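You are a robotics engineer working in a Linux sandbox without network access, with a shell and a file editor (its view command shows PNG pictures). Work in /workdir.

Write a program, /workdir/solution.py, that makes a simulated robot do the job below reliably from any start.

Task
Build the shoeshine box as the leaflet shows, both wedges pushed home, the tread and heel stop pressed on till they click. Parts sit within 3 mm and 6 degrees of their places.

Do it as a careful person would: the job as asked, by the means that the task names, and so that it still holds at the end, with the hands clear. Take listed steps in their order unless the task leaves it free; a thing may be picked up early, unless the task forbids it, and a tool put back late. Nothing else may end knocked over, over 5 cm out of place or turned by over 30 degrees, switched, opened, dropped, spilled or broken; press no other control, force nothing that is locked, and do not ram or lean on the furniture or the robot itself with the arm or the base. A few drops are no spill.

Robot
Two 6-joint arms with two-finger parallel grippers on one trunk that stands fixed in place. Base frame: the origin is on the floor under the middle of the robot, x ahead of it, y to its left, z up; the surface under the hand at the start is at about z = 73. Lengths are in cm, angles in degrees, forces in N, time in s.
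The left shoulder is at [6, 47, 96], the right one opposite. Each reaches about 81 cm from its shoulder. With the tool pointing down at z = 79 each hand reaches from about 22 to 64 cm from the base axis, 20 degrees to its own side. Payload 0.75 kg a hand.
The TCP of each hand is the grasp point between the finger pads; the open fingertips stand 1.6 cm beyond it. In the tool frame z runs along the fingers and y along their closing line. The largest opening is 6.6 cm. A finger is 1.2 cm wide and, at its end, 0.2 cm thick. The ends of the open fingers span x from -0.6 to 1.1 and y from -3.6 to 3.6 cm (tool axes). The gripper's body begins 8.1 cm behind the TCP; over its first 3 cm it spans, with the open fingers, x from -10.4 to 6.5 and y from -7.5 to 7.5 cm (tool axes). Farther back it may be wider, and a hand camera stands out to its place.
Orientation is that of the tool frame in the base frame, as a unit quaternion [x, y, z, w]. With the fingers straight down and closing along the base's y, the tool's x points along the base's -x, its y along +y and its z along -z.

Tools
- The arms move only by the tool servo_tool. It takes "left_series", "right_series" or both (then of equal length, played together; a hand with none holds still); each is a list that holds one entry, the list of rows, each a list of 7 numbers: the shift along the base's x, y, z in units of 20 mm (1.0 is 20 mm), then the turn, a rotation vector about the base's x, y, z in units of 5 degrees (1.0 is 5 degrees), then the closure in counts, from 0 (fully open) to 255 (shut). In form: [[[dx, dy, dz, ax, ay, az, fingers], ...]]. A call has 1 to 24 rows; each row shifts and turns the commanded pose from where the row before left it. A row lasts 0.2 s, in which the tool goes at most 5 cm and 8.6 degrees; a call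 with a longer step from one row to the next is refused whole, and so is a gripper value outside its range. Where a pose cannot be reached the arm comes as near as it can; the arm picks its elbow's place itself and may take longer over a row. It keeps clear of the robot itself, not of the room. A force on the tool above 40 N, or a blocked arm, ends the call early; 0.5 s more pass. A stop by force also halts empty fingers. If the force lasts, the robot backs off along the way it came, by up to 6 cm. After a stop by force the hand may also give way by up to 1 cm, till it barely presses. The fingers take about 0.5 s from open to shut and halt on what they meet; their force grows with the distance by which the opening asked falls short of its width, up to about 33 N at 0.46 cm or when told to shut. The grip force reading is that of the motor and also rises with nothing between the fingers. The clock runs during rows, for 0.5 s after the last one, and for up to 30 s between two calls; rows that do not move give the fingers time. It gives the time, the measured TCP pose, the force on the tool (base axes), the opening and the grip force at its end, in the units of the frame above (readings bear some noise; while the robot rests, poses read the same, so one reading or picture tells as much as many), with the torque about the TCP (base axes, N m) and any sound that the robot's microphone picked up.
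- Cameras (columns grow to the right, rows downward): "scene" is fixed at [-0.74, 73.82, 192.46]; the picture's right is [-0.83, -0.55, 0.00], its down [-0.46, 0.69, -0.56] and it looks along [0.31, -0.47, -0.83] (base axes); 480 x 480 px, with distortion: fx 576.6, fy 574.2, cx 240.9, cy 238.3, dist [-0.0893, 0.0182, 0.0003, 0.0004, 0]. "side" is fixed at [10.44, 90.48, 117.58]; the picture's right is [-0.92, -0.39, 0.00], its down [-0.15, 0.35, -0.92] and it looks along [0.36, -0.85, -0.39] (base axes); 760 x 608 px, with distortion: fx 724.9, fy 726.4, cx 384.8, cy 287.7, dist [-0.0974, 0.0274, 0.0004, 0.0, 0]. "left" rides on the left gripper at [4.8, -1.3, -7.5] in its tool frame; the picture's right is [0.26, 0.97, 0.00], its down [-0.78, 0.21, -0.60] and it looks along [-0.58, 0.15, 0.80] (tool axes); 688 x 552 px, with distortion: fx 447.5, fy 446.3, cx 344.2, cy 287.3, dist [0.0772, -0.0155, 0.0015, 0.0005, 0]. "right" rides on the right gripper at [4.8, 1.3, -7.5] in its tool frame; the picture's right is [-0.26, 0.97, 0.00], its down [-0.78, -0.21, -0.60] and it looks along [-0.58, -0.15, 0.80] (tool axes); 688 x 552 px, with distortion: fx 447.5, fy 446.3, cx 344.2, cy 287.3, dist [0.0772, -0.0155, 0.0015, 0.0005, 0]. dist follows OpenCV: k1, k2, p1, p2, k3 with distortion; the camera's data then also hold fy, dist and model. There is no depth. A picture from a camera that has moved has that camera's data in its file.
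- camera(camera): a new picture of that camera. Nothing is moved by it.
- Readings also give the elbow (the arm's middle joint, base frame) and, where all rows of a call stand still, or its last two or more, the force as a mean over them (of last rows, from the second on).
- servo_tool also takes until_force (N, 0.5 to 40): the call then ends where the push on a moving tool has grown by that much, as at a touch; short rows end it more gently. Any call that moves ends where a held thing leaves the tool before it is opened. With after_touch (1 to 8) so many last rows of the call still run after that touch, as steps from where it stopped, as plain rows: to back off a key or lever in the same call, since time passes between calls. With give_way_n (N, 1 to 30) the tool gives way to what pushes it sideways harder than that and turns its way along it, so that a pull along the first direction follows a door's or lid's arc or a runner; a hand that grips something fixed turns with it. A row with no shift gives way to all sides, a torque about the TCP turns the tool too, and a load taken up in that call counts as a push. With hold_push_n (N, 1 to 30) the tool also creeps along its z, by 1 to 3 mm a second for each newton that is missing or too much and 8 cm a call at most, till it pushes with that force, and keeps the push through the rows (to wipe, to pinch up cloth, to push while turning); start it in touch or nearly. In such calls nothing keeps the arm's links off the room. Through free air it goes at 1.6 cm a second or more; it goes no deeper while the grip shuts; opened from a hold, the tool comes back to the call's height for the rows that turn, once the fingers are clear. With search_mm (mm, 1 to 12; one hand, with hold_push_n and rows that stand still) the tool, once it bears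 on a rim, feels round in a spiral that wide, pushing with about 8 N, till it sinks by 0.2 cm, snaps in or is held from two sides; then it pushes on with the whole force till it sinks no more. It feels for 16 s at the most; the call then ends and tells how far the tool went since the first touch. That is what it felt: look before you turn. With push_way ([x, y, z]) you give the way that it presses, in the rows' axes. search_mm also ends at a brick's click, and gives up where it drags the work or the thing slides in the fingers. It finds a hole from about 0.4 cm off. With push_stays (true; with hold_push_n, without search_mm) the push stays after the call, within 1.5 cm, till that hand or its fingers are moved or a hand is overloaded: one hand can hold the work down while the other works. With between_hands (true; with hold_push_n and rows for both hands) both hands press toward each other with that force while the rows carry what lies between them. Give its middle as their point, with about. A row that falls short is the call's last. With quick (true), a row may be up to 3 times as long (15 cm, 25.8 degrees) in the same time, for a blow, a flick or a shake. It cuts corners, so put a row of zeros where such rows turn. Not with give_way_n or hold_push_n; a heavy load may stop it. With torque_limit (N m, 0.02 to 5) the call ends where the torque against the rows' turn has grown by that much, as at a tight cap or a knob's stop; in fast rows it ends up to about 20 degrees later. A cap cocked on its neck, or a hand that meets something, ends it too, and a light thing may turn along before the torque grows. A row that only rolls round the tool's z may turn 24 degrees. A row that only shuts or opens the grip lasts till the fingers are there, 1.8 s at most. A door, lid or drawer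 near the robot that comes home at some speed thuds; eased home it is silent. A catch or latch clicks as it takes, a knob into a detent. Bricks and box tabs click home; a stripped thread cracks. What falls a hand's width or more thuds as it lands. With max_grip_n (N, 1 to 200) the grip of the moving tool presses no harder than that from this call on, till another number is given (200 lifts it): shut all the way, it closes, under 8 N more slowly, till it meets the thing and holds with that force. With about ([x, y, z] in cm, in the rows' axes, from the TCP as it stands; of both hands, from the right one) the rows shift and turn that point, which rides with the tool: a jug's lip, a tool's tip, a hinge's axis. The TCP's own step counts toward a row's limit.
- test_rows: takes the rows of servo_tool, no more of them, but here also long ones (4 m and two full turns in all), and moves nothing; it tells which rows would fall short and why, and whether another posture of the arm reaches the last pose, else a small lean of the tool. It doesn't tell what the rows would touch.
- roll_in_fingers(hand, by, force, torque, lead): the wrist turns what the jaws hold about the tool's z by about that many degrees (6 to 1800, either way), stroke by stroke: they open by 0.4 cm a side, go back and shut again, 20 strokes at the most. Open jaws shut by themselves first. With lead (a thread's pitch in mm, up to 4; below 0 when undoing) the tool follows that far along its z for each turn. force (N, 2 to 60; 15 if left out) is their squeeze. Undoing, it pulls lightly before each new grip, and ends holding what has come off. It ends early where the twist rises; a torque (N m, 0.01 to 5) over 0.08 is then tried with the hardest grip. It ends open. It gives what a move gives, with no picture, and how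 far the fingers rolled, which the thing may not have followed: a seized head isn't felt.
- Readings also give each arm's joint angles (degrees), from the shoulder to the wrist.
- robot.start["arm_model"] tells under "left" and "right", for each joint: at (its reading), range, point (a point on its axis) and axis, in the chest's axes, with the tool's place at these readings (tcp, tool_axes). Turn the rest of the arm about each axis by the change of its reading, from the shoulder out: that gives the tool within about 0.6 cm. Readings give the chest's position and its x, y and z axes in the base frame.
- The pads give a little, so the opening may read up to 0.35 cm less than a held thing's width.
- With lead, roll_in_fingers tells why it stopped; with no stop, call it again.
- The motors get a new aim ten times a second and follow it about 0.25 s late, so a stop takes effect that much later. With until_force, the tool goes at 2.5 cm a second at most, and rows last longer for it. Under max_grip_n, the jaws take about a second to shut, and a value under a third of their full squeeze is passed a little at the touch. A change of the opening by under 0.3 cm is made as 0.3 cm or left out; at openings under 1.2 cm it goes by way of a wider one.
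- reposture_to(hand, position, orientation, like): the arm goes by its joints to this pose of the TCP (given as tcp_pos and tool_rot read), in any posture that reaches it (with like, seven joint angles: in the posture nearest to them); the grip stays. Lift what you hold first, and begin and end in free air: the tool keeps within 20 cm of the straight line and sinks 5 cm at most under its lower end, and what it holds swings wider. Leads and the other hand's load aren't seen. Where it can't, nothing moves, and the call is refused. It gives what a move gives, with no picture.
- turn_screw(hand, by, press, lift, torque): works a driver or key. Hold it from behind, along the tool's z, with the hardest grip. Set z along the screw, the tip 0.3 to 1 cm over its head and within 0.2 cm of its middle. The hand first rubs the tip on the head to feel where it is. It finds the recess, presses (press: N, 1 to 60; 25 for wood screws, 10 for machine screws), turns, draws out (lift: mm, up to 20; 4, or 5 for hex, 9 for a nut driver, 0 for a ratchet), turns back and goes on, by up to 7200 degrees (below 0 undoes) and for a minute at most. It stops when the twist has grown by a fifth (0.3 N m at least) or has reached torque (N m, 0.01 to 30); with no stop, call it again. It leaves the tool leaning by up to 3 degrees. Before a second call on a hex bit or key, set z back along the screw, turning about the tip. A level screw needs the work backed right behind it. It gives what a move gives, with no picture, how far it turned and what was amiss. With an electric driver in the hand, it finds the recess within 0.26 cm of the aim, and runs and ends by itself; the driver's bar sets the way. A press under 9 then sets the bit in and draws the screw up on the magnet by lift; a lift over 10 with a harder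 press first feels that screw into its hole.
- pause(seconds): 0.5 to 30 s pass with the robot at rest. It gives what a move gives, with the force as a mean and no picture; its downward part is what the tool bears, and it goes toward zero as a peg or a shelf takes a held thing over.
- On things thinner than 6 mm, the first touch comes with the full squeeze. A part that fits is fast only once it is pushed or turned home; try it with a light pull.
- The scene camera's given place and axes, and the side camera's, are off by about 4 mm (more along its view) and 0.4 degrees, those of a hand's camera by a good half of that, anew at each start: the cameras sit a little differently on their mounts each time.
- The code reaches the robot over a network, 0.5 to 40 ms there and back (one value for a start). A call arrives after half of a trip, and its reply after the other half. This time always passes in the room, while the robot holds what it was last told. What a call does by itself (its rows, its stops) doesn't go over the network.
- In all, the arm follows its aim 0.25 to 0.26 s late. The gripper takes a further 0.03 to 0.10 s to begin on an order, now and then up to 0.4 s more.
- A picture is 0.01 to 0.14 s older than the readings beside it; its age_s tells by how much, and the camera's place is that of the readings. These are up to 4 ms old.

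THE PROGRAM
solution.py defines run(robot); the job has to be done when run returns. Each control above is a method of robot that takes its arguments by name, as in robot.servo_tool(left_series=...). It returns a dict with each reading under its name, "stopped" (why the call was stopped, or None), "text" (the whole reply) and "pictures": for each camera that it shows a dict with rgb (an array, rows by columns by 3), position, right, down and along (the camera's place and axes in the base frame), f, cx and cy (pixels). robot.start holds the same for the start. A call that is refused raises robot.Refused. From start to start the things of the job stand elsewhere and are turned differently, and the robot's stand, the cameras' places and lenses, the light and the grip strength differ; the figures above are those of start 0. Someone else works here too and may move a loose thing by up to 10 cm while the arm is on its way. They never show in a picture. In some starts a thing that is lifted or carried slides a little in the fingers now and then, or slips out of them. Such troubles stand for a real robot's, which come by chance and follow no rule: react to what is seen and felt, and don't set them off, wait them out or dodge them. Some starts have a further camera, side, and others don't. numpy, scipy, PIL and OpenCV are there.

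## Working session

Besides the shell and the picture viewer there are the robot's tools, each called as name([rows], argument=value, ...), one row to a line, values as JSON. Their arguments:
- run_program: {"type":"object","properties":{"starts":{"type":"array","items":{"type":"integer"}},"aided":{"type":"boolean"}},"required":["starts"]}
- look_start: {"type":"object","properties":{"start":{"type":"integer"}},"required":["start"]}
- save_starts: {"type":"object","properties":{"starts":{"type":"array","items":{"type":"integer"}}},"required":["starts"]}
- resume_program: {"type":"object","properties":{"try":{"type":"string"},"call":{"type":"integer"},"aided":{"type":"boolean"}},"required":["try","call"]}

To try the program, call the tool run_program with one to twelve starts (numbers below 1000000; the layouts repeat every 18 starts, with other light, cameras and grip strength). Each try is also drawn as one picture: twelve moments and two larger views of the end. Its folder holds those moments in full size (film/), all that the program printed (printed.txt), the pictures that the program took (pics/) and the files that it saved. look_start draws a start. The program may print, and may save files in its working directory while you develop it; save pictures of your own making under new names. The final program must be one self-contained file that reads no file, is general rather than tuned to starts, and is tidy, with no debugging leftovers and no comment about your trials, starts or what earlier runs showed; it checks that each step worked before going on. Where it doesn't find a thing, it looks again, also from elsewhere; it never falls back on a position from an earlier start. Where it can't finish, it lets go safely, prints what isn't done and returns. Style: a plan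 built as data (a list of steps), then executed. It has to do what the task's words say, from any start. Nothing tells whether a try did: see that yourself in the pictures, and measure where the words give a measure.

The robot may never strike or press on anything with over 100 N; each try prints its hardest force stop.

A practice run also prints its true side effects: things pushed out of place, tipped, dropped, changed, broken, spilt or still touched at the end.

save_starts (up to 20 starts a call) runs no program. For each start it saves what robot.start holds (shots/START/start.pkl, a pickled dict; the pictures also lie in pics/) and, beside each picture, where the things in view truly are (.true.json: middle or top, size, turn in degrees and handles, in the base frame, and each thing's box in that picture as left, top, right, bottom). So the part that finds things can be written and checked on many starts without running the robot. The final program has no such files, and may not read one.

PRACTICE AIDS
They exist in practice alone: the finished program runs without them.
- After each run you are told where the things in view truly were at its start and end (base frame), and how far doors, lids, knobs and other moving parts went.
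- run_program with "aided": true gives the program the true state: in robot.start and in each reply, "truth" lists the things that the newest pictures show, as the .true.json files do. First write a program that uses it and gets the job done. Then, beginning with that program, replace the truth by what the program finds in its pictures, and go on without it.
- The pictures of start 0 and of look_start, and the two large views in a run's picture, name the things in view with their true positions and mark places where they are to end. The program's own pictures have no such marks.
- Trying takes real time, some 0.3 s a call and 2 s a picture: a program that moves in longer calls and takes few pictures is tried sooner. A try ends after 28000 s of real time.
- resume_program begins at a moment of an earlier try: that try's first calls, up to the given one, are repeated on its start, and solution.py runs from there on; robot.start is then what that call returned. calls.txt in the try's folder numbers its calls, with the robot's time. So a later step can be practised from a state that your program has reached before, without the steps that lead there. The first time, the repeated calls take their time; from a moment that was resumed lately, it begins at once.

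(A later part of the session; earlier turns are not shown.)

```bash
cd /workdir; ls /tmp/*.pkl | head -30; OMP_NUM_THREADS=1 timeout 500 python /tmp/fit1.py; cat runs/010_start17/out.txt | head -20
```

```text
/tmp/cal0.pkl
/tmp/cal1.pkl
/tmp/cal10.pkl
/tmp/cal11.pkl
/tmp/cal12.pkl
/tmp/cal13.pkl
/tmp/cal14.pkl
/tmp/cal15.pkl
/tmp/cal16.pkl
/tmp/cal17.pkl
/tmp/cal2.pkl
/tmp/cal3.pkl
/tmp/cal4.pkl
/tmp/cal5.pkl
/tmp/cal6.pkl
/tmp/cal7.pkl
/tmp/cal8.pkl
/tmp/cal9.pkl
/tmp/sfm_003_start0.pkl
/tmp/sfm_003_start17.pkl
003_start0 offs med 0.33673462985846964
[[ 1.66  0.08 -0.58 -2.81 -0.28  2.25 -0.   -0.   -0.    0.   -0.   -0.    0.   -0.   -0.    0.    0.   -0.   -0.19 -0.08 -0.11  0.09 -0.06 -0.26]
 [-2.01 -0.67  0.56  3.85  1.58 -0.1   0.    0.    0.   -0.    0.    0.   -0.    0.   -0.   -0.   -0.    0.    0.24 -0.05 -0.03 -0.07  0.05  0.13]]
003_start0 tool med 3.2660586963900506
[[-0.   -0.    0.   -0.    0.    0.   -0.   -0.    0.   -0.   -0.   -0.   -0.58 -0.14 -3.43  0.75  0.08 -0.89 -0.02  0.04 -0.04  0.05 -0.01 -0.17]
 [ 0.    0.    0.    0.    0.   -0.    0.    0.    0.    0.   -0.    0.   -5.81 -1.66 -0.85 -0.5  -0.86  0.84 -0.01 -0.01  0.01 -0.13  0.02  0.16]]
003_start0 offs+sag med 0.3191084664028786
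[[ 1.62 -0.15 -0.39 -2.81 -0.3   2.24 -0.    0.   -0.01  0.16  0.11 -0.72  0.   -0.   -0.    0.    0.   -0.   -0.1  -0.08 -0.11  0.09 -0.05 -0.27]
 [-1.98 -0.69  0.5   3.93  1.63 -0.08 -0.    0.03 -0.06 -0.61 -0.25  1.    0.    0.   -0.   -0.   -0.    0.    0.02 -0.04 -0.02 -0.07  0.05  0.06]]
003_start0 all med 0.32158785750139796
[[ 1.62 -0.12 -0.31 -2.81 -0.29  0.82  0.    0.   -0.03  0.12  0.09 -0.5   0.11 -0.19 -1.47  0.2   0.01 -0.2   0.    0.01 -0.01  0.01 -0.01 -0.05]
 [-1.97 -0.79  0.47  3.92  1.62 -0.03  0.    0.03 -0.04 -0.59 -0.24  1.01  0.04  0.06 -0.06 -0.06 -0.09  0.04 -0.    0.   -0.   -0.01  0.01  0.01]]
003_start17 offs med 0.29139136610105804
[[ 1.32 -0.   -0.32 -4.76  1.43 -4.25  0.   -0.   -0.    0.   -0.    0.    0.   -0.    0.   -0.    0.   -0.   -0.15 -0.06 -0.    0.08  0.3   0.15]
 [-0.73 -0.3  -0.73  3.05  1.82 -2.19  0.    0.   -0.    0.   -0.    0.   -0.    0.   -0.   -0.   -0.   -0.    0.07  0.01 -0.03  0.02  0.17  0.07]]
003_start17 tool med 5.8257802364964775
[[-0.    0.    0.   -0.    0.   -0.   -0.    0.    0.   -0.    0.   -0.   -0.21 -1.28  0.85  0.89  0.11 -0.84 -0.01  0.03  0.02  0.05 -0.01 -0.21]
 [-0.    0.    0.    0.    0.   -0.    0.    0.    0.    0.   -0.    0.   -2.64  2.44 -0.02  0.02  0.85 -0.92  0.01  0.05  0.01  0.13  0.05 -0.15]]
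003_start17 offs+sag med 0.2806637412917124
[[ 1.31  0.06 -0.12 -4.77  1.41 -4.27 -0.   -0.02 -0.04  0.12  0.07  0.38  0.    0.    0.   -0.    0.   -0.   -0.09 -0.04  0.01  0.07  0.31  0.12]
 [-0.73 -0.66 -0.49  3.05  1.78 -2.16 -0.    0.04 -0.03  0.01  0.01  0.53 -0.    0.   -0.   -0.   -0.   -0.    0.08 -0.   -0.04  0.03  0.17  0.05]]
003_start17 all med 0.28105704633363415
[[ 1.32  0.06 -0.15 -4.77  1.41 -1.54 -0.   -0.02 -0.04  0.12  0.07  0.27  0.02 -0.07  2.74 -0.28  0.12 -0.08 -0.02 -0.01  0.01  0.01  0.05  0.02]
 [-0.73 -0.69 -0.48  3.05  1.77 -0.78 -0.    0.04 -0.03  0.04  0.03  0.44 -0.    0.12 -1.39 -0.15 -0.01 -0.02 -0.01  0.   -0.01  0.01  0.02  0.01]]
   0 ==== checkpoint 0 clock 0.0 cpu 1
  56 [0.8  0.87 0.88 0.95 0.94 0.82 0.82 0.92 0.82] {'left': array([ 1.41,  0.52, -0.69, -4.88,  1.45, -4.21,  0.04,  0.35,  0.18, -0.04, -0.07, -0.01]), 'right': array([-0.88, -0.26, -0.65,  3.1 ,  1.75, -2.11,  0.03,  0.13,  0.03,  0.04, -0.01, -0.04])}
  56 [0.84 0.87 0.89 0.95 0.93 0.83 0.85 0.92 0.81] {'left': array([ 1.32,  0.55, -0.61, -4.89,  1.44, -4.18,  0.03,  0.35,  0.16, -0.05, -0.07, -0.  ]), 'right': array([-0.84, -0.13, -0.78,  3.14,  1.75, -2.12,  0.04,  0.12,  0.05,  0.04, -0.02, -0.05])}
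  56 ==== checkpoint 1 clock 109.5 cpu 11
  63   fit end board 1 views 2 seen 200 support 0.83 [-0.11 -0.02 -0.   -0.1  -0.03  0.17]
  63  grasp left cost 2.2 3.0 lean [ 0.5  -0.03 -0.87] [ 0.11 -0.49 -0.87] [ 44.91  46.38  51.68  18.49  57.31 141.1 ]
  66   fit end board 1 views 1 seen 99 support 0.81 [ 0.03 -0.04 -0.04 -0.17  0.16 -0.08]
  71   at grasp [ 0.04 -0.05 -0.06  0.06 -0.09  0.06]
  72   closed 2.94 3.0 [ 0.03 -0.03 -0.06  0.06  0.02  0.06]
  84   fit floor 1 views 3 seen 264 support 0.76 [-0.02 -0.09  0.06 -0.06 -0.06 -0.07]
  84   fit end board 1 views 3 seen 336 support 0.75 [ 0.07 -0.49  0.15 -1.28 -0.46 -0.05]
  84   fit floor 1 views 3 seen 266 support 0.76 [-0.   -0.01 -0.   -0.15 -0.22  0.01]
  84   fit end board 1 views 3 seen 333 support 0.77 [ 0.01  0.01  0.03  0.09 -0.14 -0.02]
  84   hover [-0.26  0.42 -0.02 -0.26  0.42  0.02]
  91   mouth 1.31 [-0.05 -0.06 -0.01 -0.05 -0.05  0.01]
  93   fit floor 1 views 5 seen 442 support 0.76 [-0.01 -0.   -0.01 -0.02 -0.01  0.06]
  93   fit end board 1 views 5 seen 465 support 0.74 [-0.   -0.02  0.02 -0.16 -0.05  0.  ]
  93   fit floor 1 views 5 seen 442 support 0.77 [-0.   -0.   -0.   -0.03 -0.01  0.  ]
  93   fit end board 1 views 5 seen 465 support 0.73 [-0.   -0.    0.   -0.02 -0.   -0.  ]
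  93   mouth seen 1.33 [-0.05 -0.04 -0.01 -0.05 -0.03  0.01]
```

```bash
cd /workdir; python - <<'EOF'
import pickle
d=pickle.load(open('shots/0/start.pkl','rb'))
for h in ('left','right'):
    for k,v in d['arm_model'][h].items(): print(h,k,v)
print([k for k in d])
print(d['text'][:3000])
EOF
```

```text
left at [38.41, -1.81, 0.0, 95.55, -0.01, 87.08, 38.25]
left range [[-175.0, 175.0], [-104.0, 70.0], [0.0, 0.0], [2.0, 178.0], [-175.0, 175.0], [-105.0, 126.0], [-175.0, 175.0]]
left point [[6.0, 47.0, -4.8], [6.0, 47.0, 0.0], [6.0, 47.0, 0.0], [9.92, 43.89, 30.17], [25.56, 31.49, 28.87], [33.38, 25.29, 28.22], [33.26, 25.39, 17.74]]
left axis [[0.0, 0.0, -1.0], [0.6213, 0.7836, 0.0], [0.0, 0.0, 0.0], [0.6213, 0.7836, 0.0], [-0.7819, 0.6199, 0.0652], [0.6213, 0.7836, 0.0001], [0.0112, -0.009, 0.9999]]
left slides [False, False, False, False, False, False, False]
left tcp [33.16, 25.47, 8.24]
left tool_axes [[-0.9999, 0.0019, 0.0104], [0.002, 1.0, 0.009], [-0.0104, 0.009, -0.9999]]
right at [63.0, 31.12, 0.0, 67.3, -0.01, 82.6, 62.68]
right range [[-175.0, 175.0], [-104.0, 70.0], [0.0, 0.0], [2.0, 178.0], [-175.0, 175.0], [-105.0, 126.0], [-175.0, 175.0]]
right point [[6.0, -47.0, -4.81], [6.0, -47.0, 0.0], [6.0, -47.0, 0.0], [15.35, -28.64, 22.61], [24.34, -11.02, 19.68], [28.83, -2.2, 18.21], [28.74, -2.37, 7.74]]
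right axis [[0.0, 0.0, 1.0], [-0.891, 0.454, 0.0], [0.0, 0.0, 0.0], [-0.891, 0.454, 0.0], [0.4491, 0.8814, -0.1464], [-0.891, 0.454, -0.0001], [-0.008, -0.0158, -0.9998]]
right slides [False, False, False, False, False, False, False]
right tcp [28.68, -2.52, -1.76]
right tool_axes [[-1.0, -0.0048, 0.0072], [-0.0049, 0.9999, -0.0158], [-0.0072, -0.0158, -0.9998]]
['stopped', 'text', 'clock', 'left_tcp_pos', 'left_tool_rot', 'left_wrist_force', 'left_torque', 'left_opening', 'left_finger_force', 'left_joint angles', 'left_elbow', 'right_tcp_pos', 'right_tool_rot', 'right_wrist_force', 'right_torque', 'right_opening', 'right_finger_force', 'right_joint angles', 'right_elbow', 'chest position', 'chest axes', 'pictures', 'arm_model']
clock: 0.0
left_tcp_pos: [33.16, 25.48, 104.25]
left_tool_rot: [0.001, 1.0, 0.004, -0.005]
left_wrist_force: [0.8, 0.0, 0.7]
left_torque: [0.01, -0.01, -0.01]
left_opening: 6.6
left_finger_force: 0.0
left_joint angles: [38.4, -1.8, 0.0, 95.5, 0.0, 87.1, 38.3]
left_elbow: [9.9, 43.9, 126.17]
right_tcp_pos: [28.67, -2.5, 94.24]
right_tool_rot: [-0.003, 1.0, -0.008, -0.003]
right_wrist_force: [-0.2, -0.1, 0.9]
right_torque: [-0.08, 0.03, 0.01]
right_opening: 6.6
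right_finger_force: 0.1
right_joint angles: [63.0, 31.1, 0.0, 67.3, 0.0, 82.6, 62.7]
right_elbow: [15.39, -28.59, 118.57]
chest position: [-0.01, 0.01, 95.99]
chest axes: [[1.0, 0.0, 0.0], [0.0, 1.0, 0.0], [0.0, 0.0, 1.0]]
```

```bash
cd /workdir; cat > /tmp/fit3.py <<'EOF'
import os; os.environ['OMP_NUM_THREADS']=os.environ['OPENBLAS_NUM_THREADS']='1'
exec(open('/workdir/dev/lab.py').read())
s=int(sys.argv[1]); cal=pickle.load(open(f'/tmp/cal{s}.pkl','rb'))[1]
V,truth=load(srun(s),cal)
if s in (0,17): V+=load(f'003_start{s}',cal)[0]
if s==17: V+=list(runviews('012_start17',cal).values())+list(runviews('011_start17',cal).values())
T=true_things(truth); big=[t for t in T if t.kind in(FLOOR,SIDE,DIVIDER,END,BRIDGE,FOOTREST,TRAY)]
for w in (12,6):
    for v in V: v.calibrate(cal)
    G=[Group([t],lying(.25,1.0,.02,.05)) for t in big]; fit(V,G,T,w,calibration=cal,most=80)
print(cal,np.array([g.support for g in G]))
G=[Group([t],lying(.1,.5,.01,.03)) for t in big]; fit(V,G,T,4,view_spread=3,most=150)
P=[v.pose.copy() for v in V]
G=[Group([t],np.eye(6),t.middle) for t in big]
E=Evidence(V,G,T,[np.eye(6)]*len(V),3,200); N,r=E.normal_equations(np.zeros((len(G)+len(V),6)),0.8)
out=[]
for v,p in zip(V,P): out.append(dict(side=v.side,q=v.readings[v.side][0],mount=v.mount,pose=p))
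pickle.dump((out,N,r,[(t.kind.name,t.pose,t.truth) for t in big],cal),open(f'/tmp/ne{s}.pkl','wb'))
EOF
(timeout 550 python /tmp/fit3.py 17 > /tmp/o1.txt 2>&1 &); timeout 550 python /tmp/fit3.py 0; sleep 10; cat /tmp/o1.txt
cat > /tmp/fit4.py <<'EOF'
import os; os.environ['OMP_NUM_THREADS']=os.environ['OPENBLAS_NUM_THREADS']='1'
exec(open('/workdir/dev/lab.py').read())
def torque(h,q):
    T,P,A=chain(h,q); ms=[(0.8,(P[1]+P[2])/2,1),(0.55,(P[2]+P[3])/2,2),(0.9,carry(T,[0.5,0,-11]),5)]
    return np.array([sum(np.cross((c-P[j])/100,[0,0,-9.81*m])@A[j] for m,c,l in ms if l>=j) for j in range(6)])
def lev(v,cal):
    h=v['side']; q=v['q']+cal[h][:6]; T,P,A=chain(h,q); C=T@v['mount']@frame(spin(cal[h][9:]),cal[h][6:9]); e=C[:3,3]
    rot=lambda a,p:np.r_[np.radians(np.cross(a,e-p)),a]; tr=lambda a:np.r_[a,0,0,0]
    J=joint_twists(h,q,e); up=unit(P[2]-P[1]); fo=unit(P[3]-P[2]); rad=np.cross(A[1],Z)
    d=dict(off=J*3,mt=np.array([tr(a) for a in C[:3,:3].T]).T*.2,mr=np.array([rot(a,e) for a in C[:3,:3].T]).T*.3,
      sag=J[:,1:5]*torque(h,q)[1:5]*[.1,.2,.5,.5],baseR=np.array([rot(a,P[0]) for a in (X,Y)]).T*.5,baseT=np.array([tr(a) for a in (X,Y,Z)]).T*.3,
      link=np.array([tr(a) for a in (up,fo,T[:3,2])]).T*.2,gain=J*(q-[20,0,100,0,70,0])*.01,
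      twist=np.array([rot(rad,P[1]),rot(up,P[1]),rot(np.cross(up,A[1]),P[2]),rot(np.cross(fo,A[1]),P[2]),rot(np.cross(fo,A[4]),P[3]),rot(np.cross(A[5],A[4]),P[3])]).T*.5,
      sin=np.c_[J*np.sin(np.radians(q)),J*np.cos(np.radians(q))]*.5, back=J[:,3:5]*np.sign(torque(h,q)[3:5])*.2)
    return C,d
for s in eval(sys.argv[1]):
  V,N,r,things,cal=pickle.load(open(f'/tmp/ne{s}.pkl','rb')); g=len(things); n=len(V)
  L=[lev(v,cal) for v in V]; d0=np.concatenate([twist_to(v['pose'],C) for v,(C,_) in zip(V,L)])
  t0=np.concatenate([[0,0,round(p[2,3]-73,1)*0+ (t['foot_top_z'][0]+(1.2 if k=='end board' else 0))-p[2,3],*(-spin_of(p[:3,:3]@turn(Z,-heading(p))))[:2],0] for k,p,t in things])
  for keys in eval(sys.argv[2]):
    keys=['off','mt','mr']+keys; W=[np.concatenate([d[k] for k in keys],1) for C,d in L]; m=W[0].shape[1]
    A=np.zeros((6*(g+n),6*(g+n)+2*m)); sc=np.r_[np.tile([1,1,.03,.1,.1,3],g),np.tile([.01]*3+[.02]*3,n)]; A[:,:6*(g+n)]=np.diag(sc)
    for i,(v,w) in enumerate(zip(V,W)): o=6*(g+n)+m*(v['side']=='right'); A[6*(g+i):6*(g+i+1),o:o+m]=w
    b=np.r_[t0,d0]; H=A.T@N@A+np.eye(A.shape[1]); rr=A.T@(r-N@b); x=np.linalg.solve(H,rr); t=b+A@x
    cost=t@N@t-2*r@t+x@x; sd=np.sqrt(np.diag(np.linalg.inv(H)))[-2*m:].reshape(2,m)
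    print(s,keys[3:],'cost %.0f'%cost,'evid %.0f'%(cost+np.linalg.slogdet(H)[1]))
    y=x[-2*m:].reshape(2,m)
    if len(sys.argv)>3:
      for yy,ss,h in zip(y,sd,SIDES): print('     off',cal[h][:6]+3*yy[:6],'extra (in prior sd)',yy[12:],'sd',ss[12:])
EOF
python /tmp/fit4.py "[0,17]" "[[],['sag'],['baseR'],['baseT'],['link'],['gain'],['twist'],['sin'],['back'],['baseR','baseT'],['baseR','sag'],['baseR','baseT','sag','link','gain','twist']]"
```

```text
{'left': array([ 1.69,  0.1 , -0.5 , -2.83, -0.29,  2.27,  0.1 , -0.08, -0.24, -0.27, -0.08, -0.09]), 'right': array([-1.94, -0.29,  0.48,  3.9 ,  1.54, -0.11, -0.12,  0.  ,  0.01,  0.16,  0.07,  0.07])} [0.74 0.83 0.84 0.94 0.94 0.8  0.84 0.86 0.79 0.71]
{'left': array([ 1.3 ,  0.42, -0.44, -4.81,  1.36, -4.22,  0.07,  0.32,  0.19, -0.11, -0.07,  0.  ]), 'right': array([-0.79, -0.22, -0.76,  3.15,  1.78, -2.11,  0.03,  0.12,  0.16, -0.01, -0.04, -0.07])} [0.76 0.88 0.88 0.96 0.95 0.83 0.86 0.86 0.8  0.76]
Traceback (most recent call last):
  File "/tmp/fit3.py", line 18, in <module>
    pickle.dump((out,N,r,[(t.kind.name,t.pose,t.truth) for t in big],cal),open(f'/tmp/ne{s}.pkl','wb'))
                                              ^^^^^^^
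AttributeError: 'Thing' object has no attribute 'truth'Traceback (most recent call last):
  File "/tmp/fit3.py", line 18, in <module>
    pickle.dump((out,N,r,[(t.kind.name,t.pose,t.truth) for t in big],cal),open(f'/tmp/ne{s}.pkl','wb'))
                                              ^^^^^^^
AttributeError: 'Thing' object has no attribute 'truth'
Traceback (most recent call last):
  File "/tmp/fit4.py", line 17, in <module>
    V,N,r,things,cal=pickle.load(open(f'/tmp/ne{s}.pkl','rb')); g=len(things); n=len(V)
                                 ~~~~^^^^^^^^^^^^^^^^^^^^^^^^
FileNotFoundError: [Errno 2] No such file or directory: '/tmp/ne0.pkl'
```

```bash
cd /workdir; sed -i 's/        out.append(Thing(k,frame(R,p)))/        out.append(Thing(k,frame(R,p))); out[-1].truth=t/' dev/hooks.py
(timeout 550 python /tmp/fit3.py 17 > /tmp/o1.txt 2>&1 ; touch /tmp/done1)& timeout 550 python /tmp/fit3.py 0; wait
python /tmp/fit4.py "[0,17]" "[[],['sag'],['baseR'],['baseT'],['link'],['gain'],['twist'],['sin'],['back'],['baseR','baseT'],['baseR','sag'],['baseR','baseT','sag','link','gain','twist']]"
```

```text
{'left': array([ 1.69,  0.1 , -0.5 , -2.83, -0.29,  2.27,  0.1 , -0.08, -0.24, -0.27, -0.08, -0.09]), 'right': array([-1.94, -0.29,  0.48,  3.9 ,  1.54, -0.11, -0.12,  0.  ,  0.01,  0.16,  0.07,  0.07])} [0.74 0.83 0.84 0.94 0.94 0.8  0.84 0.86 0.79 0.71]
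0 [] cost 2416 evid 3344
0 ['sag'] cost 1879 evid 2855
0 ['baseR'] cost 593 evid 1544
0 ['baseT'] cost 2163 evid 3109
0 ['link'] cost 1664 evid 2617
0 ['gain'] cost 1778 evid 2799
0 ['twist'] cost 2075 evid 3086
0 ['sin'] cost 1701 evid 2780
0 ['back'] cost 2316 evid 3271
0 ['baseR', 'baseT'] cost 583 evid 1551
0 ['baseR', 'sag'] cost 576 evid 1575
0 ['baseR', 'baseT', 'sag', 'link', 'gain', 'twist'] cost 447 evid 1641
17 [] cost 1367 evid 2304
17 ['sag'] cost 1217 evid 2205
17 ['baseR'] cost 679 evid 1640
17 ['baseT'] cost 1111 evid 2067
17 ['link'] cost 1143 evid 2106
17 ['gain'] cost 1187 evid 2218
17 ['twist'] cost 1149 evid 2172
17 ['sin'] cost 1152 evid 2243
17 ['back'] cost 1347 evid 2312
17 ['baseR', 'baseT'] cost 579 evid 1557
17 ['baseR', 'sag'] cost 621 evid 1632
17 ['baseR', 'baseT', 'sag', 'link', 'gain', 'twist'] cost 416 evid 1625
```

```bash
cd /workdir; (for s in 1 2 3 4 5 6 7 8; do python /tmp/fit3.py $s; done > /tmp/o1.txt 2>&1 )& for s in 9 10 11 12 13 14 15 16; do python /tmp/fit3.py $s; done >/tmp/o2.txt 2>&1; wait
python /tmp/fit4.py "[0,17]" "[['baseR','baseT'],['baseR','baseT','sag']]" v;  python /tmp/fit4.py "range(1,17)" "[['baseR','baseT']]" v | cut -c1-130;  python /tmp/fit4.py "range(1,17)" "[[],['baseR'],['baseR','baseT'],['baseR','baseT','sag'],['baseR','baseT','link']]" | awk '{print $NF}' | paste - - - - -
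```

```text
0 ['baseR', 'baseT'] cost 583 evid 1551
     off [ 1.55 -0.63 -0.42 -2.82 -0.24  2.26] extra (in prior sd) [ 0.43  1.61  0.18 -0.09 -0.15] sd [0.06 0.08 0.78 0.6  0.11]
     off [-1.89  0.26  0.33  3.94  1.5  -0.09] extra (in prior sd) [ 0.39 -1.02 -0.21 -0.05  0.29] sd [0.06 0.08 0.88 0.6  0.12]
0 ['baseR', 'baseT', 'sag'] cost 570 evid 1585
     off [ 1.56 -0.54 -0.46 -2.82 -0.23  2.25] extra (in prior sd) [ 0.44  1.57  0.19 -0.07 -0.16 -0.09  0.01 -0.05 -0.13] sd [0.06 0.08 0.78 0.6  0.13 0.04 0.12 0.08 0.08]
     off [-1.91  0.25  0.33  3.94  1.51 -0.09] extra (in prior sd) [ 0.36 -1.   -0.23 -0.05  0.23 -0.   -0.02 -0.12 -0.1 ] sd [0.07 0.08 0.88 0.6  0.13 0.04 0.05 0.07 0.06]
17 ['baseR', 'baseT'] cost 579 evid 1557
     off [ 1.38  0.13 -0.37 -4.76  1.42 -4.23] extra (in prior sd) [ 0.69  0.18  0.18 -0.22 -0.02] sd [0.05 0.08 0.79 0.6  0.09]
     off [-0.98 -0.38 -0.69  3.11  1.8  -2.15] extra (in prior sd) [ 0.34  1.29 -0.05  0.32  0.04] sd [0.06 0.09 0.88 0.6  0.12]
17 ['baseR', 'baseT', 'sag'] cost 548 evid 1574
     off [ 1.38  0.21 -0.36 -4.76  1.43 -4.25] extra (in prior sd) [ 0.73  0.17  0.16 -0.21 -0.03 -0.09 -0.07 -0.11 -0.06] sd [0.06 0.09 0.79 0.6  0.1  0.04 0.07 0.06 0.05]
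     off [-0.98 -0.31 -0.68  3.12  1.77 -2.15] extra (in prior sd) [ 0.39  1.21 -0.04  0.31  0.26 -0.03  0.02  0.37  0.29] sd [0.07 0.09 0.88 0.6  0.14 0.04 0.04 0.08 0.08]
1 ['baseR', 'baseT'] cost 53 evid 635
     off [ 0.17  0.31 -0.26 -0.09  1.18 -3.  ] extra (in prior sd) [ 0.11 -0.11  0.04  0.11  0.31] sd [0.12 0.16 0.79 0.61 0.18]
     off [-0.32  0.17  0.13  0.64  0.92  3.27] extra (in prior sd) [ 0.22 -0.52 -0.04 -0.15  0.27] sd [0.16 0.18 0.87 0.61 0.22]
2 ['baseR', 'baseT'] cost 73 evid 654
     off [-1.27 -0.01 -0.04  2.1   0.62  0.85] extra (in prior sd) [ 0.09  0.32 -0.02 -0.32  0.57] sd [0.11 0.15 0.81 0.61 0.18]
     off [ 1.34 -0.29 -0.13 -2.77 -1.68 -0.48] extra (in prior sd) [-0.01  0.57 -0.01  0.36  0.04] sd [0.13 0.16 0.85 0.61 0.21]
3 ['baseR', 'baseT'] cost 75 evid 652
     off [-0.06  0.22 -0.15 -0.41  0.02 -3.08] extra (in prior sd) [ 0.15 -0.01 -0.   -0.04  0.75] sd [0.12 0.16 0.8  0.62 0.2 ]
     off [-0.05 -0.24 -0.37  0.53  0.28 -3.91] extra (in prior sd) [0.08 0.7  0.02 0.08 0.16] sd [0.13 0.16 0.83 0.62 0.23]
4 ['baseR', 'baseT'] cost 56 evid 638
     off [-0.15  0.42 -0.46  0.79  1.63  0.35] extra (in prior sd) [ 0.04 -0.3   0.1   0.6   0.22] sd [0.09 0.13 0.78 0.6  0.17]
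     off [-1.15 -0.36  0.36  2.89  1.89  2.26] extra (in prior sd) [-0.    0.08  0.05 -0.62  0.44] sd [0.14 0.16 0.89 0.6  0.23]
5 ['baseR', 'baseT'] cost 56 evid 623
     off [-1.33 -0.    0.19  2.11  2.23  2.79] extra (in prior sd) [0.12 0.29 0.14 0.61 0.81] sd [0.11 0.15 0.78 0.61 0.2 ]
     off [-0.57 -0.26  0.13  4.09 -1.29  1.53] extra (in prior sd) [ 0.22  0.14 -0.01 -0.71  0.06] sd [0.14 0.17 0.86 0.61 0.24]
6 ['baseR', 'baseT'] cost 73 evid 651
     off [-0.19 -0.09  0.14 -0.49  0.56  0.37] extra (in prior sd) [ 0.24  0.43  0.04 -0.06  0.74] sd [0.11 0.14 0.79 0.61 0.18]
     off [-0.24 -0.04  0.06  1.76 -0.64  1.62] extra (in prior sd) [ 0.23  0.1  -0.03 -0.02  0.45] sd [0.14 0.17 0.86 0.61 0.22]
7 ['baseR', 'baseT'] cost 82 evid 660
     off [ 0.34  0.34  0.01 -3.86  1.28  0.32] extra (in prior sd) [ 0.52 -0.45  0.   -0.17  0.55] sd [0.13 0.16 0.81 0.6  0.17]
     off [ 0.37  0.14  0.    1.03 -2.65  0.86] extra (in prior sd) [ 0.09 -0.61 -0.11  0.07 -0.04] sd [0.15 0.16 0.87 0.61 0.23]
8 ['baseR', 'baseT'] cost 59 evid 632
     off [ 1.48 -0.25 -0.54 -3.65  0.24 -1.26] extra (in prior sd) [ 0.78  0.9   0.05 -0.28  0.19] sd [0.14 0.16 0.8  0.61 0.19]
     off [ 0.15 -0.28  0.42 -1.62  0.35 -5.12] extra (in prior sd) [-0.05 -0.08 -0.01  0.22  0.26] sd [0.16 0.18 0.85 0.61 0.22]
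9 ['baseR', 'baseT'] cost 45 evid 624
     off [ 0.16  0.25 -0.54 -0.66  1.02  1.52] extra (in prior sd) [0.05 0.14 0.04 0.19 0.09] sd [0.09 0.13 0.77 0.61 0.17]
     off [ 0.31  0.16  0.55 -0.9  -1.1  -0.75] extra (in prior sd) [-0.06 -1.01 -0.09 -0.3   0.34] sd [0.17 0.18 0.88 0.61 0.25]
10 ['baseR', 'baseT'] cost 61 evid 648
     off [ 1.36 -0.37  0.41 -4.16  0.04  0.05] extra (in prior sd) [ 0.66  0.49  0.07 -0.16  0.62] sd [0.12 0.15 0.8  0.61 0.18]
     off [ 0.66  0.01  0.46 -1.87 -0.19  3.09] extra (in prior sd) [ 0.01 -0.49 -0.07  0.07  0.31] sd [0.17 0.17 0.86 0.61 0.23]
11 ['baseR', 'baseT'] cost 78 evid 650
     off [ 0.56 -0.26 -0.5  -3.71  1.07 -3.19] extra (in prior sd) [ 0.7   1.07  0.07 -0.78  0.06] sd [0.12 0.16 0.79 0.61 0.19]
     off [ 1.51 -0.17  0.46 -3.08 -2.69 -1.32] extra (in prior sd) [-0.45 -0.13 -0.09  0.71  0.37] sd [0.15 0.15 0.86 0.61 0.21]
12 ['baseR', 'baseT'] cost 65 evid 638
     off [-1.33 -0.36  0.34  5.33 -1.51  1.77] extra (in prior sd) [-0.2   0.48  0.07  0.77  0.41] sd [0.11 0.15 0.81 0.61 0.2 ]
     off [-0.39 -0.18  0.44 -0.55  0.91  2.56] extra (in prior sd) [-0.13  0.1   0.04 -0.76  0.64] sd [0.15 0.17 0.85 0.61 0.21]
13 ['baseR', 'baseT'] cost 80 evid 640
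     off [ 0.79  0.06 -0.39 -1.73 -0.05  2.66] extra (in prior sd) [0.31 0.31 0.03 0.35 0.32] sd [0.11 0.16 0.76 0.61 0.19]
     off [-1.19 -0.19 -0.3   2.55  1.62  1.26] extra (in prior sd) [-0.11  0.12  0.06 -0.35  0.24] sd [0.2  0.23 0.87 0.62 0.28]
14 ['baseR', 'baseT'] cost 120 evid 687
     off [ 1.22  0.49 -0.5  -4.3  -1.59  0.87] extra (in prior sd) [ 0.44 -0.33 -0.06 -0.58  0.16] sd [0.11 0.13 0.78 0.6  0.17]
     off [ 0.46  0.5  -0.28 -1.02 -1.87 -0.48] extra (in prior sd) [ 0.06 -0.55 -0.15  0.55  0.23] sd [0.15 0.15 0.89 0.6  0.22]
15 ['baseR', 'baseT'] cost 55 evid 631
     off [-0.62  0.11  0.22 -0.06  0.24 -1.72] extra (in prior sd) [ 0.02 -0.17  0.06  0.59  0.57] sd [0.1  0.14 0.77 0.61 0.2 ]
     off [ 0.22  0.19  0.01  1.33 -2.34 -1.98] extra (in prior sd) [ 0.   -0.45 -0.06 -0.69  0.31] sd [0.14 0.15 0.87 0.61 0.22]
16 ['baseR', 'baseT'] cost 80 evid 656
     off [-1.17 -0.36  0.27  1.98  1.12 -1.73] extra (in prior sd) [-0.34  0.53  0.1   0.37  0.4 ] sd [0.11 0.15 0.81 0.61 0.18]
     off [ 0.72 -0.42 -0.04 -0.87 -0.    0.75] extra (in prior sd) [-0.38  0.55  0.07 -0.33  0.08] sd [0.15 0.18 0.85 0.61 0.23]
648	631	635	657	633
694	674	654	668	649
677	654	652	658	638
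801	727	638	654	644
763	727	623	635	629
645	658	651	666	643
740	660	660	672	663
656	633	632	652	633
710	629	624	642	625
694	651	648	675	661
811	751	650	666	653
849	767	638	661	638
680	650	640	655	644
801	740	687	695	683
858	730	631	648	634
728	679	656	673	655
```

```bash
cd /workdir
cp -r src /tmp/src_ctx3
python - <<'EOF'
import re
p='/workdir/src/00_geometry.py'; s=open(p).read()
i=s.index('# ---------------------------------------------------------------- kinematics')
s=s[:i]+'''# ---------------------------------------------------------------- kinematics

SIDES = {"left": -1, "right": 1}
UPPER_ARM, FOREARM, HAND, CRANK = 30.585, 30.0, 19.972, 11.228
FLANGE = turn(Y, 90)
FAULTS = np.array([1.5, 0.6, 0.6, 3.5, 2.5, 3.5, 0.1, 0.2, 0.15, 0.25, 0.4, 0.15, 0.15, 0.15, 0.2, 0.2, 0.2])


class Linkage:
    """An arm's kinematics, from joint readings to true poses.

    Its fault holds what the readings do not show, each in units of its usual size (FAULTS): the offsets
    of the six joints, shift and tilt of the arm's base, and shift and turn of its camera.
    """

    def __init__(self, side, fault=np.zeros(len(FAULTS))):
        self.side, self.sign, self.fault = side, SIDES[side], fault
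        self.offsets, shift, tilt, lens_shift, lens_turn = np.split(fault * FAULTS, [6, 9, 11, 14])
        self.base = frame(spin([*tilt, 0]), shift + (6, -47 * self.sign, 96))
        self.shoulder, self.lens = self.base[:3, 3], frame(spin(lens_turn), lens_shift)

    def chain(self, q):
        """Tool pose, and a point on and the direction of each joint's axis."""
        s, q = self.sign, q + self.offsets
        waist = self.base[:3, :3] @ turn(Z, s * q[..., 0])
        elbow = self.shoulder + (waist @ turn(Y, q[..., 1] + CRANK))[..., 2] * UPPER_ARM
        fore = waist @ turn(Y, q[..., 1] + q[..., 2] - 90)
        wrist = elbow + fore[..., 0] * FOREARM
        bent = fore @ turn(X, s * q[..., 3]) @ turn(Y, q[..., 4])
        tool = frame(bent @ turn(X, s * q[..., 5]) @ FLANGE, wrist + bent[..., 0] * HAND)
        base = np.broadcast_to(self.shoulder, elbow.shape)
        axes = [s * waist[..., 2], waist[..., 1], waist[..., 1], s * fore[..., 0], bent[..., 1], s * bent[..., 0]]
        return tool, np.stack([base, base, elbow, wrist, wrist, wrist], -2), np.stack(axes, -2)

    def forward(self, q):
        return self.chain(q)[0]

    def solve(self, tool):
        """Joint angles for tool poses, elbow up and wrist bent down; NaN where the arm is too short."""
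        s, tool = self.sign, inverse(self.base) @ tool
        wrist = tool[..., :3, 3] - HAND * tool[..., :3, 2]
        cosine = ((wrist ** 2).sum(-1) - UPPER_ARM ** 2 - FOREARM ** 2) / (2 * UPPER_ARM * FOREARM)
        bend = np.arccos(np.where(np.abs(cosine) <= 1, cosine, np.nan))
        lean = (np.arctan2(np.hypot(wrist[..., 0], wrist[..., 1]), wrist[..., 2])
                - np.arctan2(FOREARM * np.sin(bend), UPPER_ARM + FOREARM * cosine))
        swing = np.arctan2(wrist[..., 1], wrist[..., 0])
        fore = turn(Z, np.degrees(swing)) @ turn(Y, np.degrees(lean + bend) - 90)
        m = np.swapaxes(fore, -1, -2) @ tool[..., :3, :3] @ FLANGE.T
        angles = [s * swing, lean, bend, s * np.arctan2(m[..., 1, 0], -m[..., 2, 0]),
                  np.arccos(np.clip(m[..., 0, 0], -1, 1)), s * np.arctan2(m[..., 0, 1], m[..., 0, 2])]
        return np.degrees(np.stack(angles, -1)) + [0, -CRANK, CRANK, 0, 0, 0] - self.offsets

    def twists(self, q, point):
        """How a point that rides with the tool shifts and turns for one degree of each joint (6 x 6)."""
        _, pivots, axes = self.chain(q)
        return np.vstack([np.radians(np.cross(axes, point - pivots)).T, axes.T])

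    def levers(self, q, camera):
        """How the camera, which has this pose, shifts and turns with each unit of the fault."""
        eye, tilts = camera[:3, 3], np.array([X, Y])
        tilting = np.c_[np.radians(np.cross(tilts, eye - self.shoulder)), tilts].T
        return np.c_[self.twists(q, eye), np.eye(6, 3), tilting, np.kron(np.eye(2), camera[:3, :3])] * FAULTS
'''
open(p,'w').write(s)

p='/workdir/src/15_body.py'; s=open(p).read()
s=s.replace('def link_balls(side, q):','def link_balls(linkage, q):').replace('pivots = chain(side, q)[1]','pivots = linkage.chain(q)[1]')
i=s.index('@dataclass\nclass Posture'); j=s.index('    def hides(self, eye, points, own)')
s=s[:i]+'''class Posture:
    """An arm as it truly stands."""

    def __init__(self, linkage, q, opening):
        self.linkage, self.q, self.opening, self.tool = linkage, q, opening, linkage.forward(q)

    def balls(self):
        hand = HAND_BALLS * (1, self.linkage.sign, 1, 1)
        return np.vstack([np.c_[carry(self.tool, hand[:, :3]), hand[:, 3]], link_balls(self.linkage, self.q)])

'''+s[j:].replace('inverse(forward(self.side, self.q))','inverse(self.tool)')
open(p,'w').write(s)

p='/workdir/src/20_vision.py'; s=open(p).read()
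s=s.replace('CALIBRATION_SPREAD = np.array([3.0] * 6 + [0.2] * 3 + [0.3] * 3)\n','')
s=s.replace('inverse(forward(side, readings[side][0]))','inverse(Linkage(side).forward(readings[side][0]))')
s=s.replace('''        self.arms = {side: Posture(side, q + calibration[side][:6], opening)
                     for side, (q, opening) in self.readings.items()}
        fault = calibration[self.side]
        self.pose = forward(self.side, self.arms[self.side].q) @ self.mount @ frame(spin(fault[9:]), fault[6:9])
''','''        self.arms = {side: Posture(calibration[side], *reading) for side, reading in self.readings.items()}
        self.pose = self.arms[self.side].tool @ self.mount @ calibration[self.side].lens
''')
s=s.replace('''        """How the camera shifts and turns with the twelve numbers of its arm's calibration."""
        return np.c_[joint_twists(self.side, self.arms[self.side].q, self.eye), np.kron(np.eye(2), self.pose[:3, :3])]
''','''        """How the camera shifts and turns with the faults of both arms."""
        arm = self.arms[self.side]
        return np.hstack([arm.linkage.levers(arm.q, self.pose) * (side == self.side) for side in SIDES])
''')
i=s.index('def calibrate_by_texture'); j=s.index('# ---------------------------------------------------------------- fitting shapes')
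s=s[:i]+'''def linkages(faults):
    return {side: Linkage(side, fault) for side, fault in zip(SIDES, np.reshape(faults, (2, -1)))}


def matched_spots(views):
    """Rows of two views' numbers and their rays to a spot that both show."""
    finder, spots = cv2.SIFT_create(1200, contrastThreshold=0.008, edgeThreshold=8), []
    for view in views:
        grey = cv2.GaussianBlur(cv2.cvtColor(view.rgb, cv2.COLOR_RGB2GRAY), (0, 0), 0.8)
        keys, marks = finder.detectAndCompute(grey, view.open_pixels())
        rays = view.rays([np.array(key.pt) - 0.25 for key in keys])
        ways = rays @ view.pose[:3, :3].T
        ground = view.eye + ways * ((TABLE - view.eye[2]) / np.minimum(ways[:, 2:], -0.05))
        spots.append((rays, np.sqrt(marks / marks.sum(1, keepdims=True)), ground))
    pairs = []
    for i, j in itertools.combinations(range(len(views)), 2):
        (rays_i, marks_i, ground_i), (rays_j, marks_j, ground_j) = spots[i], spots[j]
        if np.linalg.norm(np.median(ground_i, 0) - np.median(ground_j, 0)) > 40:
            continue
        alike = marks_i @ marks_j.T
        own, best = np.arange(len(alike)), alike.argmax(1)
        first, mutual = alike[own, best], alike.argmax(0)[best] == own
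        alike[own, best] = 0
        good = mutual & (1 - first < 0.6 * (1 - alike.max(1))) & (np.linalg.norm(ground_i - ground_j[best], axis=1) < 18)
        pairs += [np.r_[i, j, rays_i[k], rays_j[best[k]]] for k in own[good][np.argsort(-first[good])][:60]]
    if len(pairs) < 100:
        raise Trouble("the pictures have too little in common")
    return np.array(pairs)


def meetings(poses, pairs):
    """Where the rays of matched spots meet, by what angle they miss each other, and the sine of their angle."""
    first, second = pairs[:, :2].T.astype(int)
    a, b = (np.einsum("nij,nj->ni", poses[k, :3, :3], pairs[:, c:c + 3]) for k, c in ((first, 2), (second, 5)))
    base = poses[second, :3, 3] - poses[first, :3, 3]
    across_a, across_b, normal = np.cross(base, b), np.cross(base, a), np.cross(a, b)
    points = poses[first, :3, 3] + a * ((across_a * normal).sum(1) / (normal ** 2).sum(1))[:, None]
    miss = (a * across_a).sum(1) / np.sqrt((across_a ** 2 + across_b ** 2).sum(1))
    return points, miss, np.linalg.norm(np.cross(unit(a), unit(b)), axis=1)


def calibrate_by_texture(views, pairs):
    """The linkages of both arms that make the rays to matched spots meet."""
    left = np.array([view.side == "left" for view in views])[:, None, None]
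    q, mounts = np.array([view.readings[view.side][0] for view in views]), np.array([view.mount for view in views])

    def misses(faults, scale):
        poses = np.where(left, *(linkage.forward(q) @ mounts @ linkage.lens for linkage in linkages(faults).values()))
        miss = views[0].matrix[0, 0] * meetings(poses, pairs)[1]
        return np.r_[0.5 * np.sign(miss) * np.sqrt(np.log1p((miss / scale) ** 2)), faults]

    faults = np.zeros(2 * len(FAULTS))
    for scale in (12, 3, 1):
        faults = least_squares(misses, faults, args=(scale,), max_nfev=8).x
    return linkages(faults)


'''+s[j:]
s=s.replace('''        levers = np.zeros((len(prior), 24))
        for v, view in enumerate(views):
            first = 12 * list(SIDES).index(view.side)
            levers[6 * (count + v):6 * (count + v + 1), first:first + 12] = np.linalg.solve(
                view_spreads[v], view.levers() * CALIBRATION_SPREAD / 3)
''','''        levers = np.vstack([np.zeros((6 * count, 2 * len(FAULTS)))]
                           + [np.linalg.solve(scale, view.levers() / 2) for view, scale in zip(views, view_spreads)])
''')
s=s.replace('''        for side, change in zip(SIDES, (levers.T @ prior @ total.ravel()).reshape(2, 12)):
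            calibration[side] = calibration[side] + change * CALIBRATION_SPREAD / 3
    return evidence, x''','''        faults = np.concatenate([linkage.fault for linkage in calibration.values()])
        calibration.update(linkages(faults + levers.T @ prior @ total.ravel() / 2))''')
open(p,'w').write(s)

p='/workdir/dev/lab.py'; s=open(p).read()
s=s.replace("q=solve(h,frame(","q=Linkage(h).solve(frame(").replace("ZERO={h:np.zeros(12) for h in SIDES}","ZERO={h:Linkage(h) for h in SIDES}").replace("forward(h,a.q)","a.tool")
s="import os; os.environ['OMP_NUM_THREADS']=os.environ['OPENBLAS_NUM_THREADS']='1'\n"+s
open(p,'w').write(s)
EOF
cat > /tmp/cal.py <<'EOF'
exec(open('/workdir/dev/lab.py').read())
for s in eval(sys.argv[1]):
    V,truth=load(srun(s)); t0=time.process_time(); pairs=matched_spots(V); cal=calibrate_by_texture(V,pairs); c0=np.r_[cal['left'].fault,cal['right'].fault]; t1=time.process_time()
    T=true_things(truth); big=[t for t in T if t.kind in(FLOOR,SIDE,DIVIDER,END,BRIDGE,FOOTREST,TRAY)]
    for v in V: v.calibrate(cal)
    P0=np.array([v.eye for v in V])
    for w in (12,6):
        G=[Group([t],lying(.25,1.0,.02,.05)) for t in big]; fit(V,G,T,w,calibration=cal,most=80,view_spread=1 if w>6 else .5)
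        for v in V: v.calibrate(cal)
    d=np.array([v.eye for v in V])-P0
    print(s,len(pairs),'t %.1f %.1f'%(t1-t0,time.process_time()-t1),'texture cal err mean',d.mean(0),'max',abs(d).max(0),np.array([g.support for g in G]).min().round(2))
    pickle.dump((c0,np.r_[cal['left'].fault,cal['right'].fault],pairs,[(t.kind.name,t.pose) for t in T]),open(f'/tmp/cal{s}.pkl','wb'))
    if s==17:
        for a,(h,l) in zip(('L','R'),cal.items()): print(l.fault*FAULTS)
        for run,calls in (('012_start17',(88,)),('011_start17',(64,79,93))):
            L=readlog(f'/workdir/runs/{run}/log.pkl')
            for c in calls:
                r=L[c-56][2]; T=cal['right'].forward(readq(r,'right')); P=carry(T,[(x,y,1.6) for x in(-.35,.8) for y in(-.2,.2)]); print(c,P[P[:,2].argmin()],T[2,:3])
EOF
python /tmp/cal.py "range(0,9)" > /tmp/o1.txt & python /tmp/cal.py "range(9,18)"; wait; cat /tmp/o1.txt
```

```text
9 2785 t 3.8 3.0 texture cal err mean [-0.02  0.    0.2 ] max [0.21 0.23 0.28] 0.74
10 2182 t 3.5 2.8 texture cal err mean [-0.03 -0.06  0.21] max [0.11 0.17 0.27] 0.75
11 2588 t 3.8 3.3 texture cal err mean [ 0.05 -0.11 -0.06] max [0.26 0.33 0.18] 0.69
12 2207 t 3.8 3.4 texture cal err mean [0.03 0.29 0.13] max [0.13 0.45 0.23] 0.67
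13 1975 t 3.7 3.3 texture cal err mean [ 0.01 -0.05 -0.12] max [0.08 0.19 0.25] 0.65
14 3527 t 4.6 3.3 texture cal err mean [-0.1  -0.19  0.16] max [0.26 0.29 0.25] 0.72
15 2826 t 4.4 3.4 texture cal err mean [-0.11 -0.2   0.43] max [0.37 0.4  0.51] 0.78
16 2035 t 3.6 3.6 texture cal err mean [ 0.16 -0.07  0.01] max [0.34 0.27 0.14] 0.69
17 2857 t 4.5 3.3 texture cal err mean [ 0.22 -0.3  -0.27] max [0.36 0.39 0.41] 0.71
[ 1.49  0.46 -0.54 -4.81  1.43 -4.27  0.08 -0.22 -0.06  0.25 -0.07  0.03  0.35  0.11 -0.07  0.02  0.03]
[-1.05 -0.42 -0.69  3.08  1.83 -2.17  0.   -0.08 -0.01  0.22  0.76  0.05  0.14  0.05  0.03 -0.03 -0.04]
88 [34.52 -3.75 73.17] [ 0.    0.01 -1.  ]
64 [ 35.54 -37.93  73.14] [-0.29 -0.   -0.96]
79 [ 44.59 -31.17  74.48] [ 0.    0.01 -1.  ]
93 [ 57.8  -22.04  73.1 ] [-0.41  0.29 -0.86]
0 2194 t 3.7 3.1 texture cal err mean [ 0.13 -0.03 -0.  ] max [0.25 0.1  0.09] 0.76
1 1936 t 3.3 2.8 texture cal err mean [0.   0.04 0.12] max [0.09 0.15 0.18] 0.74
2 2671 t 4.0 3.4 texture cal err mean [ 0.08 -0.07 -0.06] max [0.21 0.15 0.16] 0.73
3 2406 t 4.0 3.6 texture cal err mean [ 0.03 -0.12  0.1 ] max [0.13 0.2  0.26] 0.75
4 2317 t 4.1 3.3 texture cal err mean [ 0.14 -0.06  0.08] max [0.36 0.26 0.15] 0.74
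5 2071 t 4.6 3.5 texture cal err mean [ 0.06 -0.28  0.17] max [0.22 0.46 0.28] 0.31
6 2779 t 4.3 3.7 texture cal err mean [ 0.1  -0.12  0.07] max [0.27 0.18 0.14] 0.68
7 2832 t 4.6 3.5 texture cal err mean [-0.13 -0.31  0.35] max [0.32 0.4  0.41] 0.69
8 1918 t 3.9 3.5 texture cal err mean [ 0.03  0.07 -0.01] max [0.11 0.12 0.1 ] 0.77
```

```bash
cd /workdir; cat >> dev/lab.py <<'EOF'
def survey_of(s,which=1):
    c0,c1,pairs,poses=pickle.load(open(f'/tmp/cal{s}.pkl','rb')); cal=linkages((c0,c1)[which]); V,truth=load(srun(s),cal); T=true_things(truth)
    for t,(k,p) in zip(T,poses): t.pose=p
    return V,T,cal,pairs
EOF
cat > /tmp/t.py <<'EOF'
exec(open('/workdir/dev/lab.py').read())
rows=[]
for s in range(18):
    V,T,cal,pairs=survey_of(s); ims=[]
    for k in (WEDGE,PILLAR,HEEL,TREAD):
        for t in [t for t in T if t.kind is k][:k.count]:
            c=[(np.linalg.norm(v.eye-t.middle),i) for i,v in enumerate(V) if v.shows(t.middle[None]+[[0,0,.5],[2,0,0],[-2,0,0],[0,2,0],[0,-2,0]]).all()]
            v=V[min(c)[1]]; r=4.2*447/min(c)[0]; ims.append(cv2.resize(crop(v,v.rgb[...,::-1],t.middle,r),(100,100),interpolation=cv2.INTER_AREA))
    while len(ims)<6: ims.append(ims[0]*0)
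    ims[0]=ims[0].copy(); cv2.putText(ims[0],str(s),(2,14),0,.5,(0,255,255),1); rows+=ims
    print(s,len(T),[(t.kind.name[:5],t.truth['tilt'],t.truth['foot_top_z'][0]) for t in T if t.kind in(WEDGE,PILLAR,HEEL,TREAD,BRIDGE,FOOTREST) and (t.truth['tilt'] or abs(t.truth['foot_top_z'][0]-73)>.15)])
sheet(rows,12)
EOF
python /tmp/t.py
```

```text
0 17 [('heel ', 180, 73.0), ('tread', 20, 72.5)]
1 17 [('heel ', 90, 74.4), ('tread', 22, 72.2)]
2 17 [('heel ', 90, 74.4), ('tread', 22, 72.2)]
3 17 [('heel ', 90, 73.0), ('tread', 0, 74.7)]
4 17 [('heel ', 90, 74.4), ('tread', 0, 74.7)]
5 17 [('heel ', 180, 73.0)]
6 17 [('heel ', 90, 73.0)]
7 17 [('heel ', 90, 74.7), ('tread', 29, 72.1)]
8 17 [('pilla', 0, 73.3), ('heel ', 90, 74.4), ('tread', 0, 74.2)]
9 17 [('heel ', 90, 74.4)]
10 17 [('pilla', 0, 73.3), ('heel ', 180, 73.0), ('tread', 11, 73.4)]
11 17 [('heel ', 90, 73.0)]
12 17 [('heel ', 90, 73.0), ('tread', 36, 72.1)]
13 17 [('heel ', 180, 73.0), ('tread', 21, 72.6)]
14 17 [('heel ', 90, 74.4)]
15 17 [('heel ', 90, 74.4), ('tread', 0, 74.7)]
16 17 [('wedge', 1, 73.0), ('pilla', 0, 73.3), ('heel ', 90, 74.7), ('tread', 31, 72.3)]
17 17 [('heel ', 90, 73.0), ('tread', 14, 72.9)]
```

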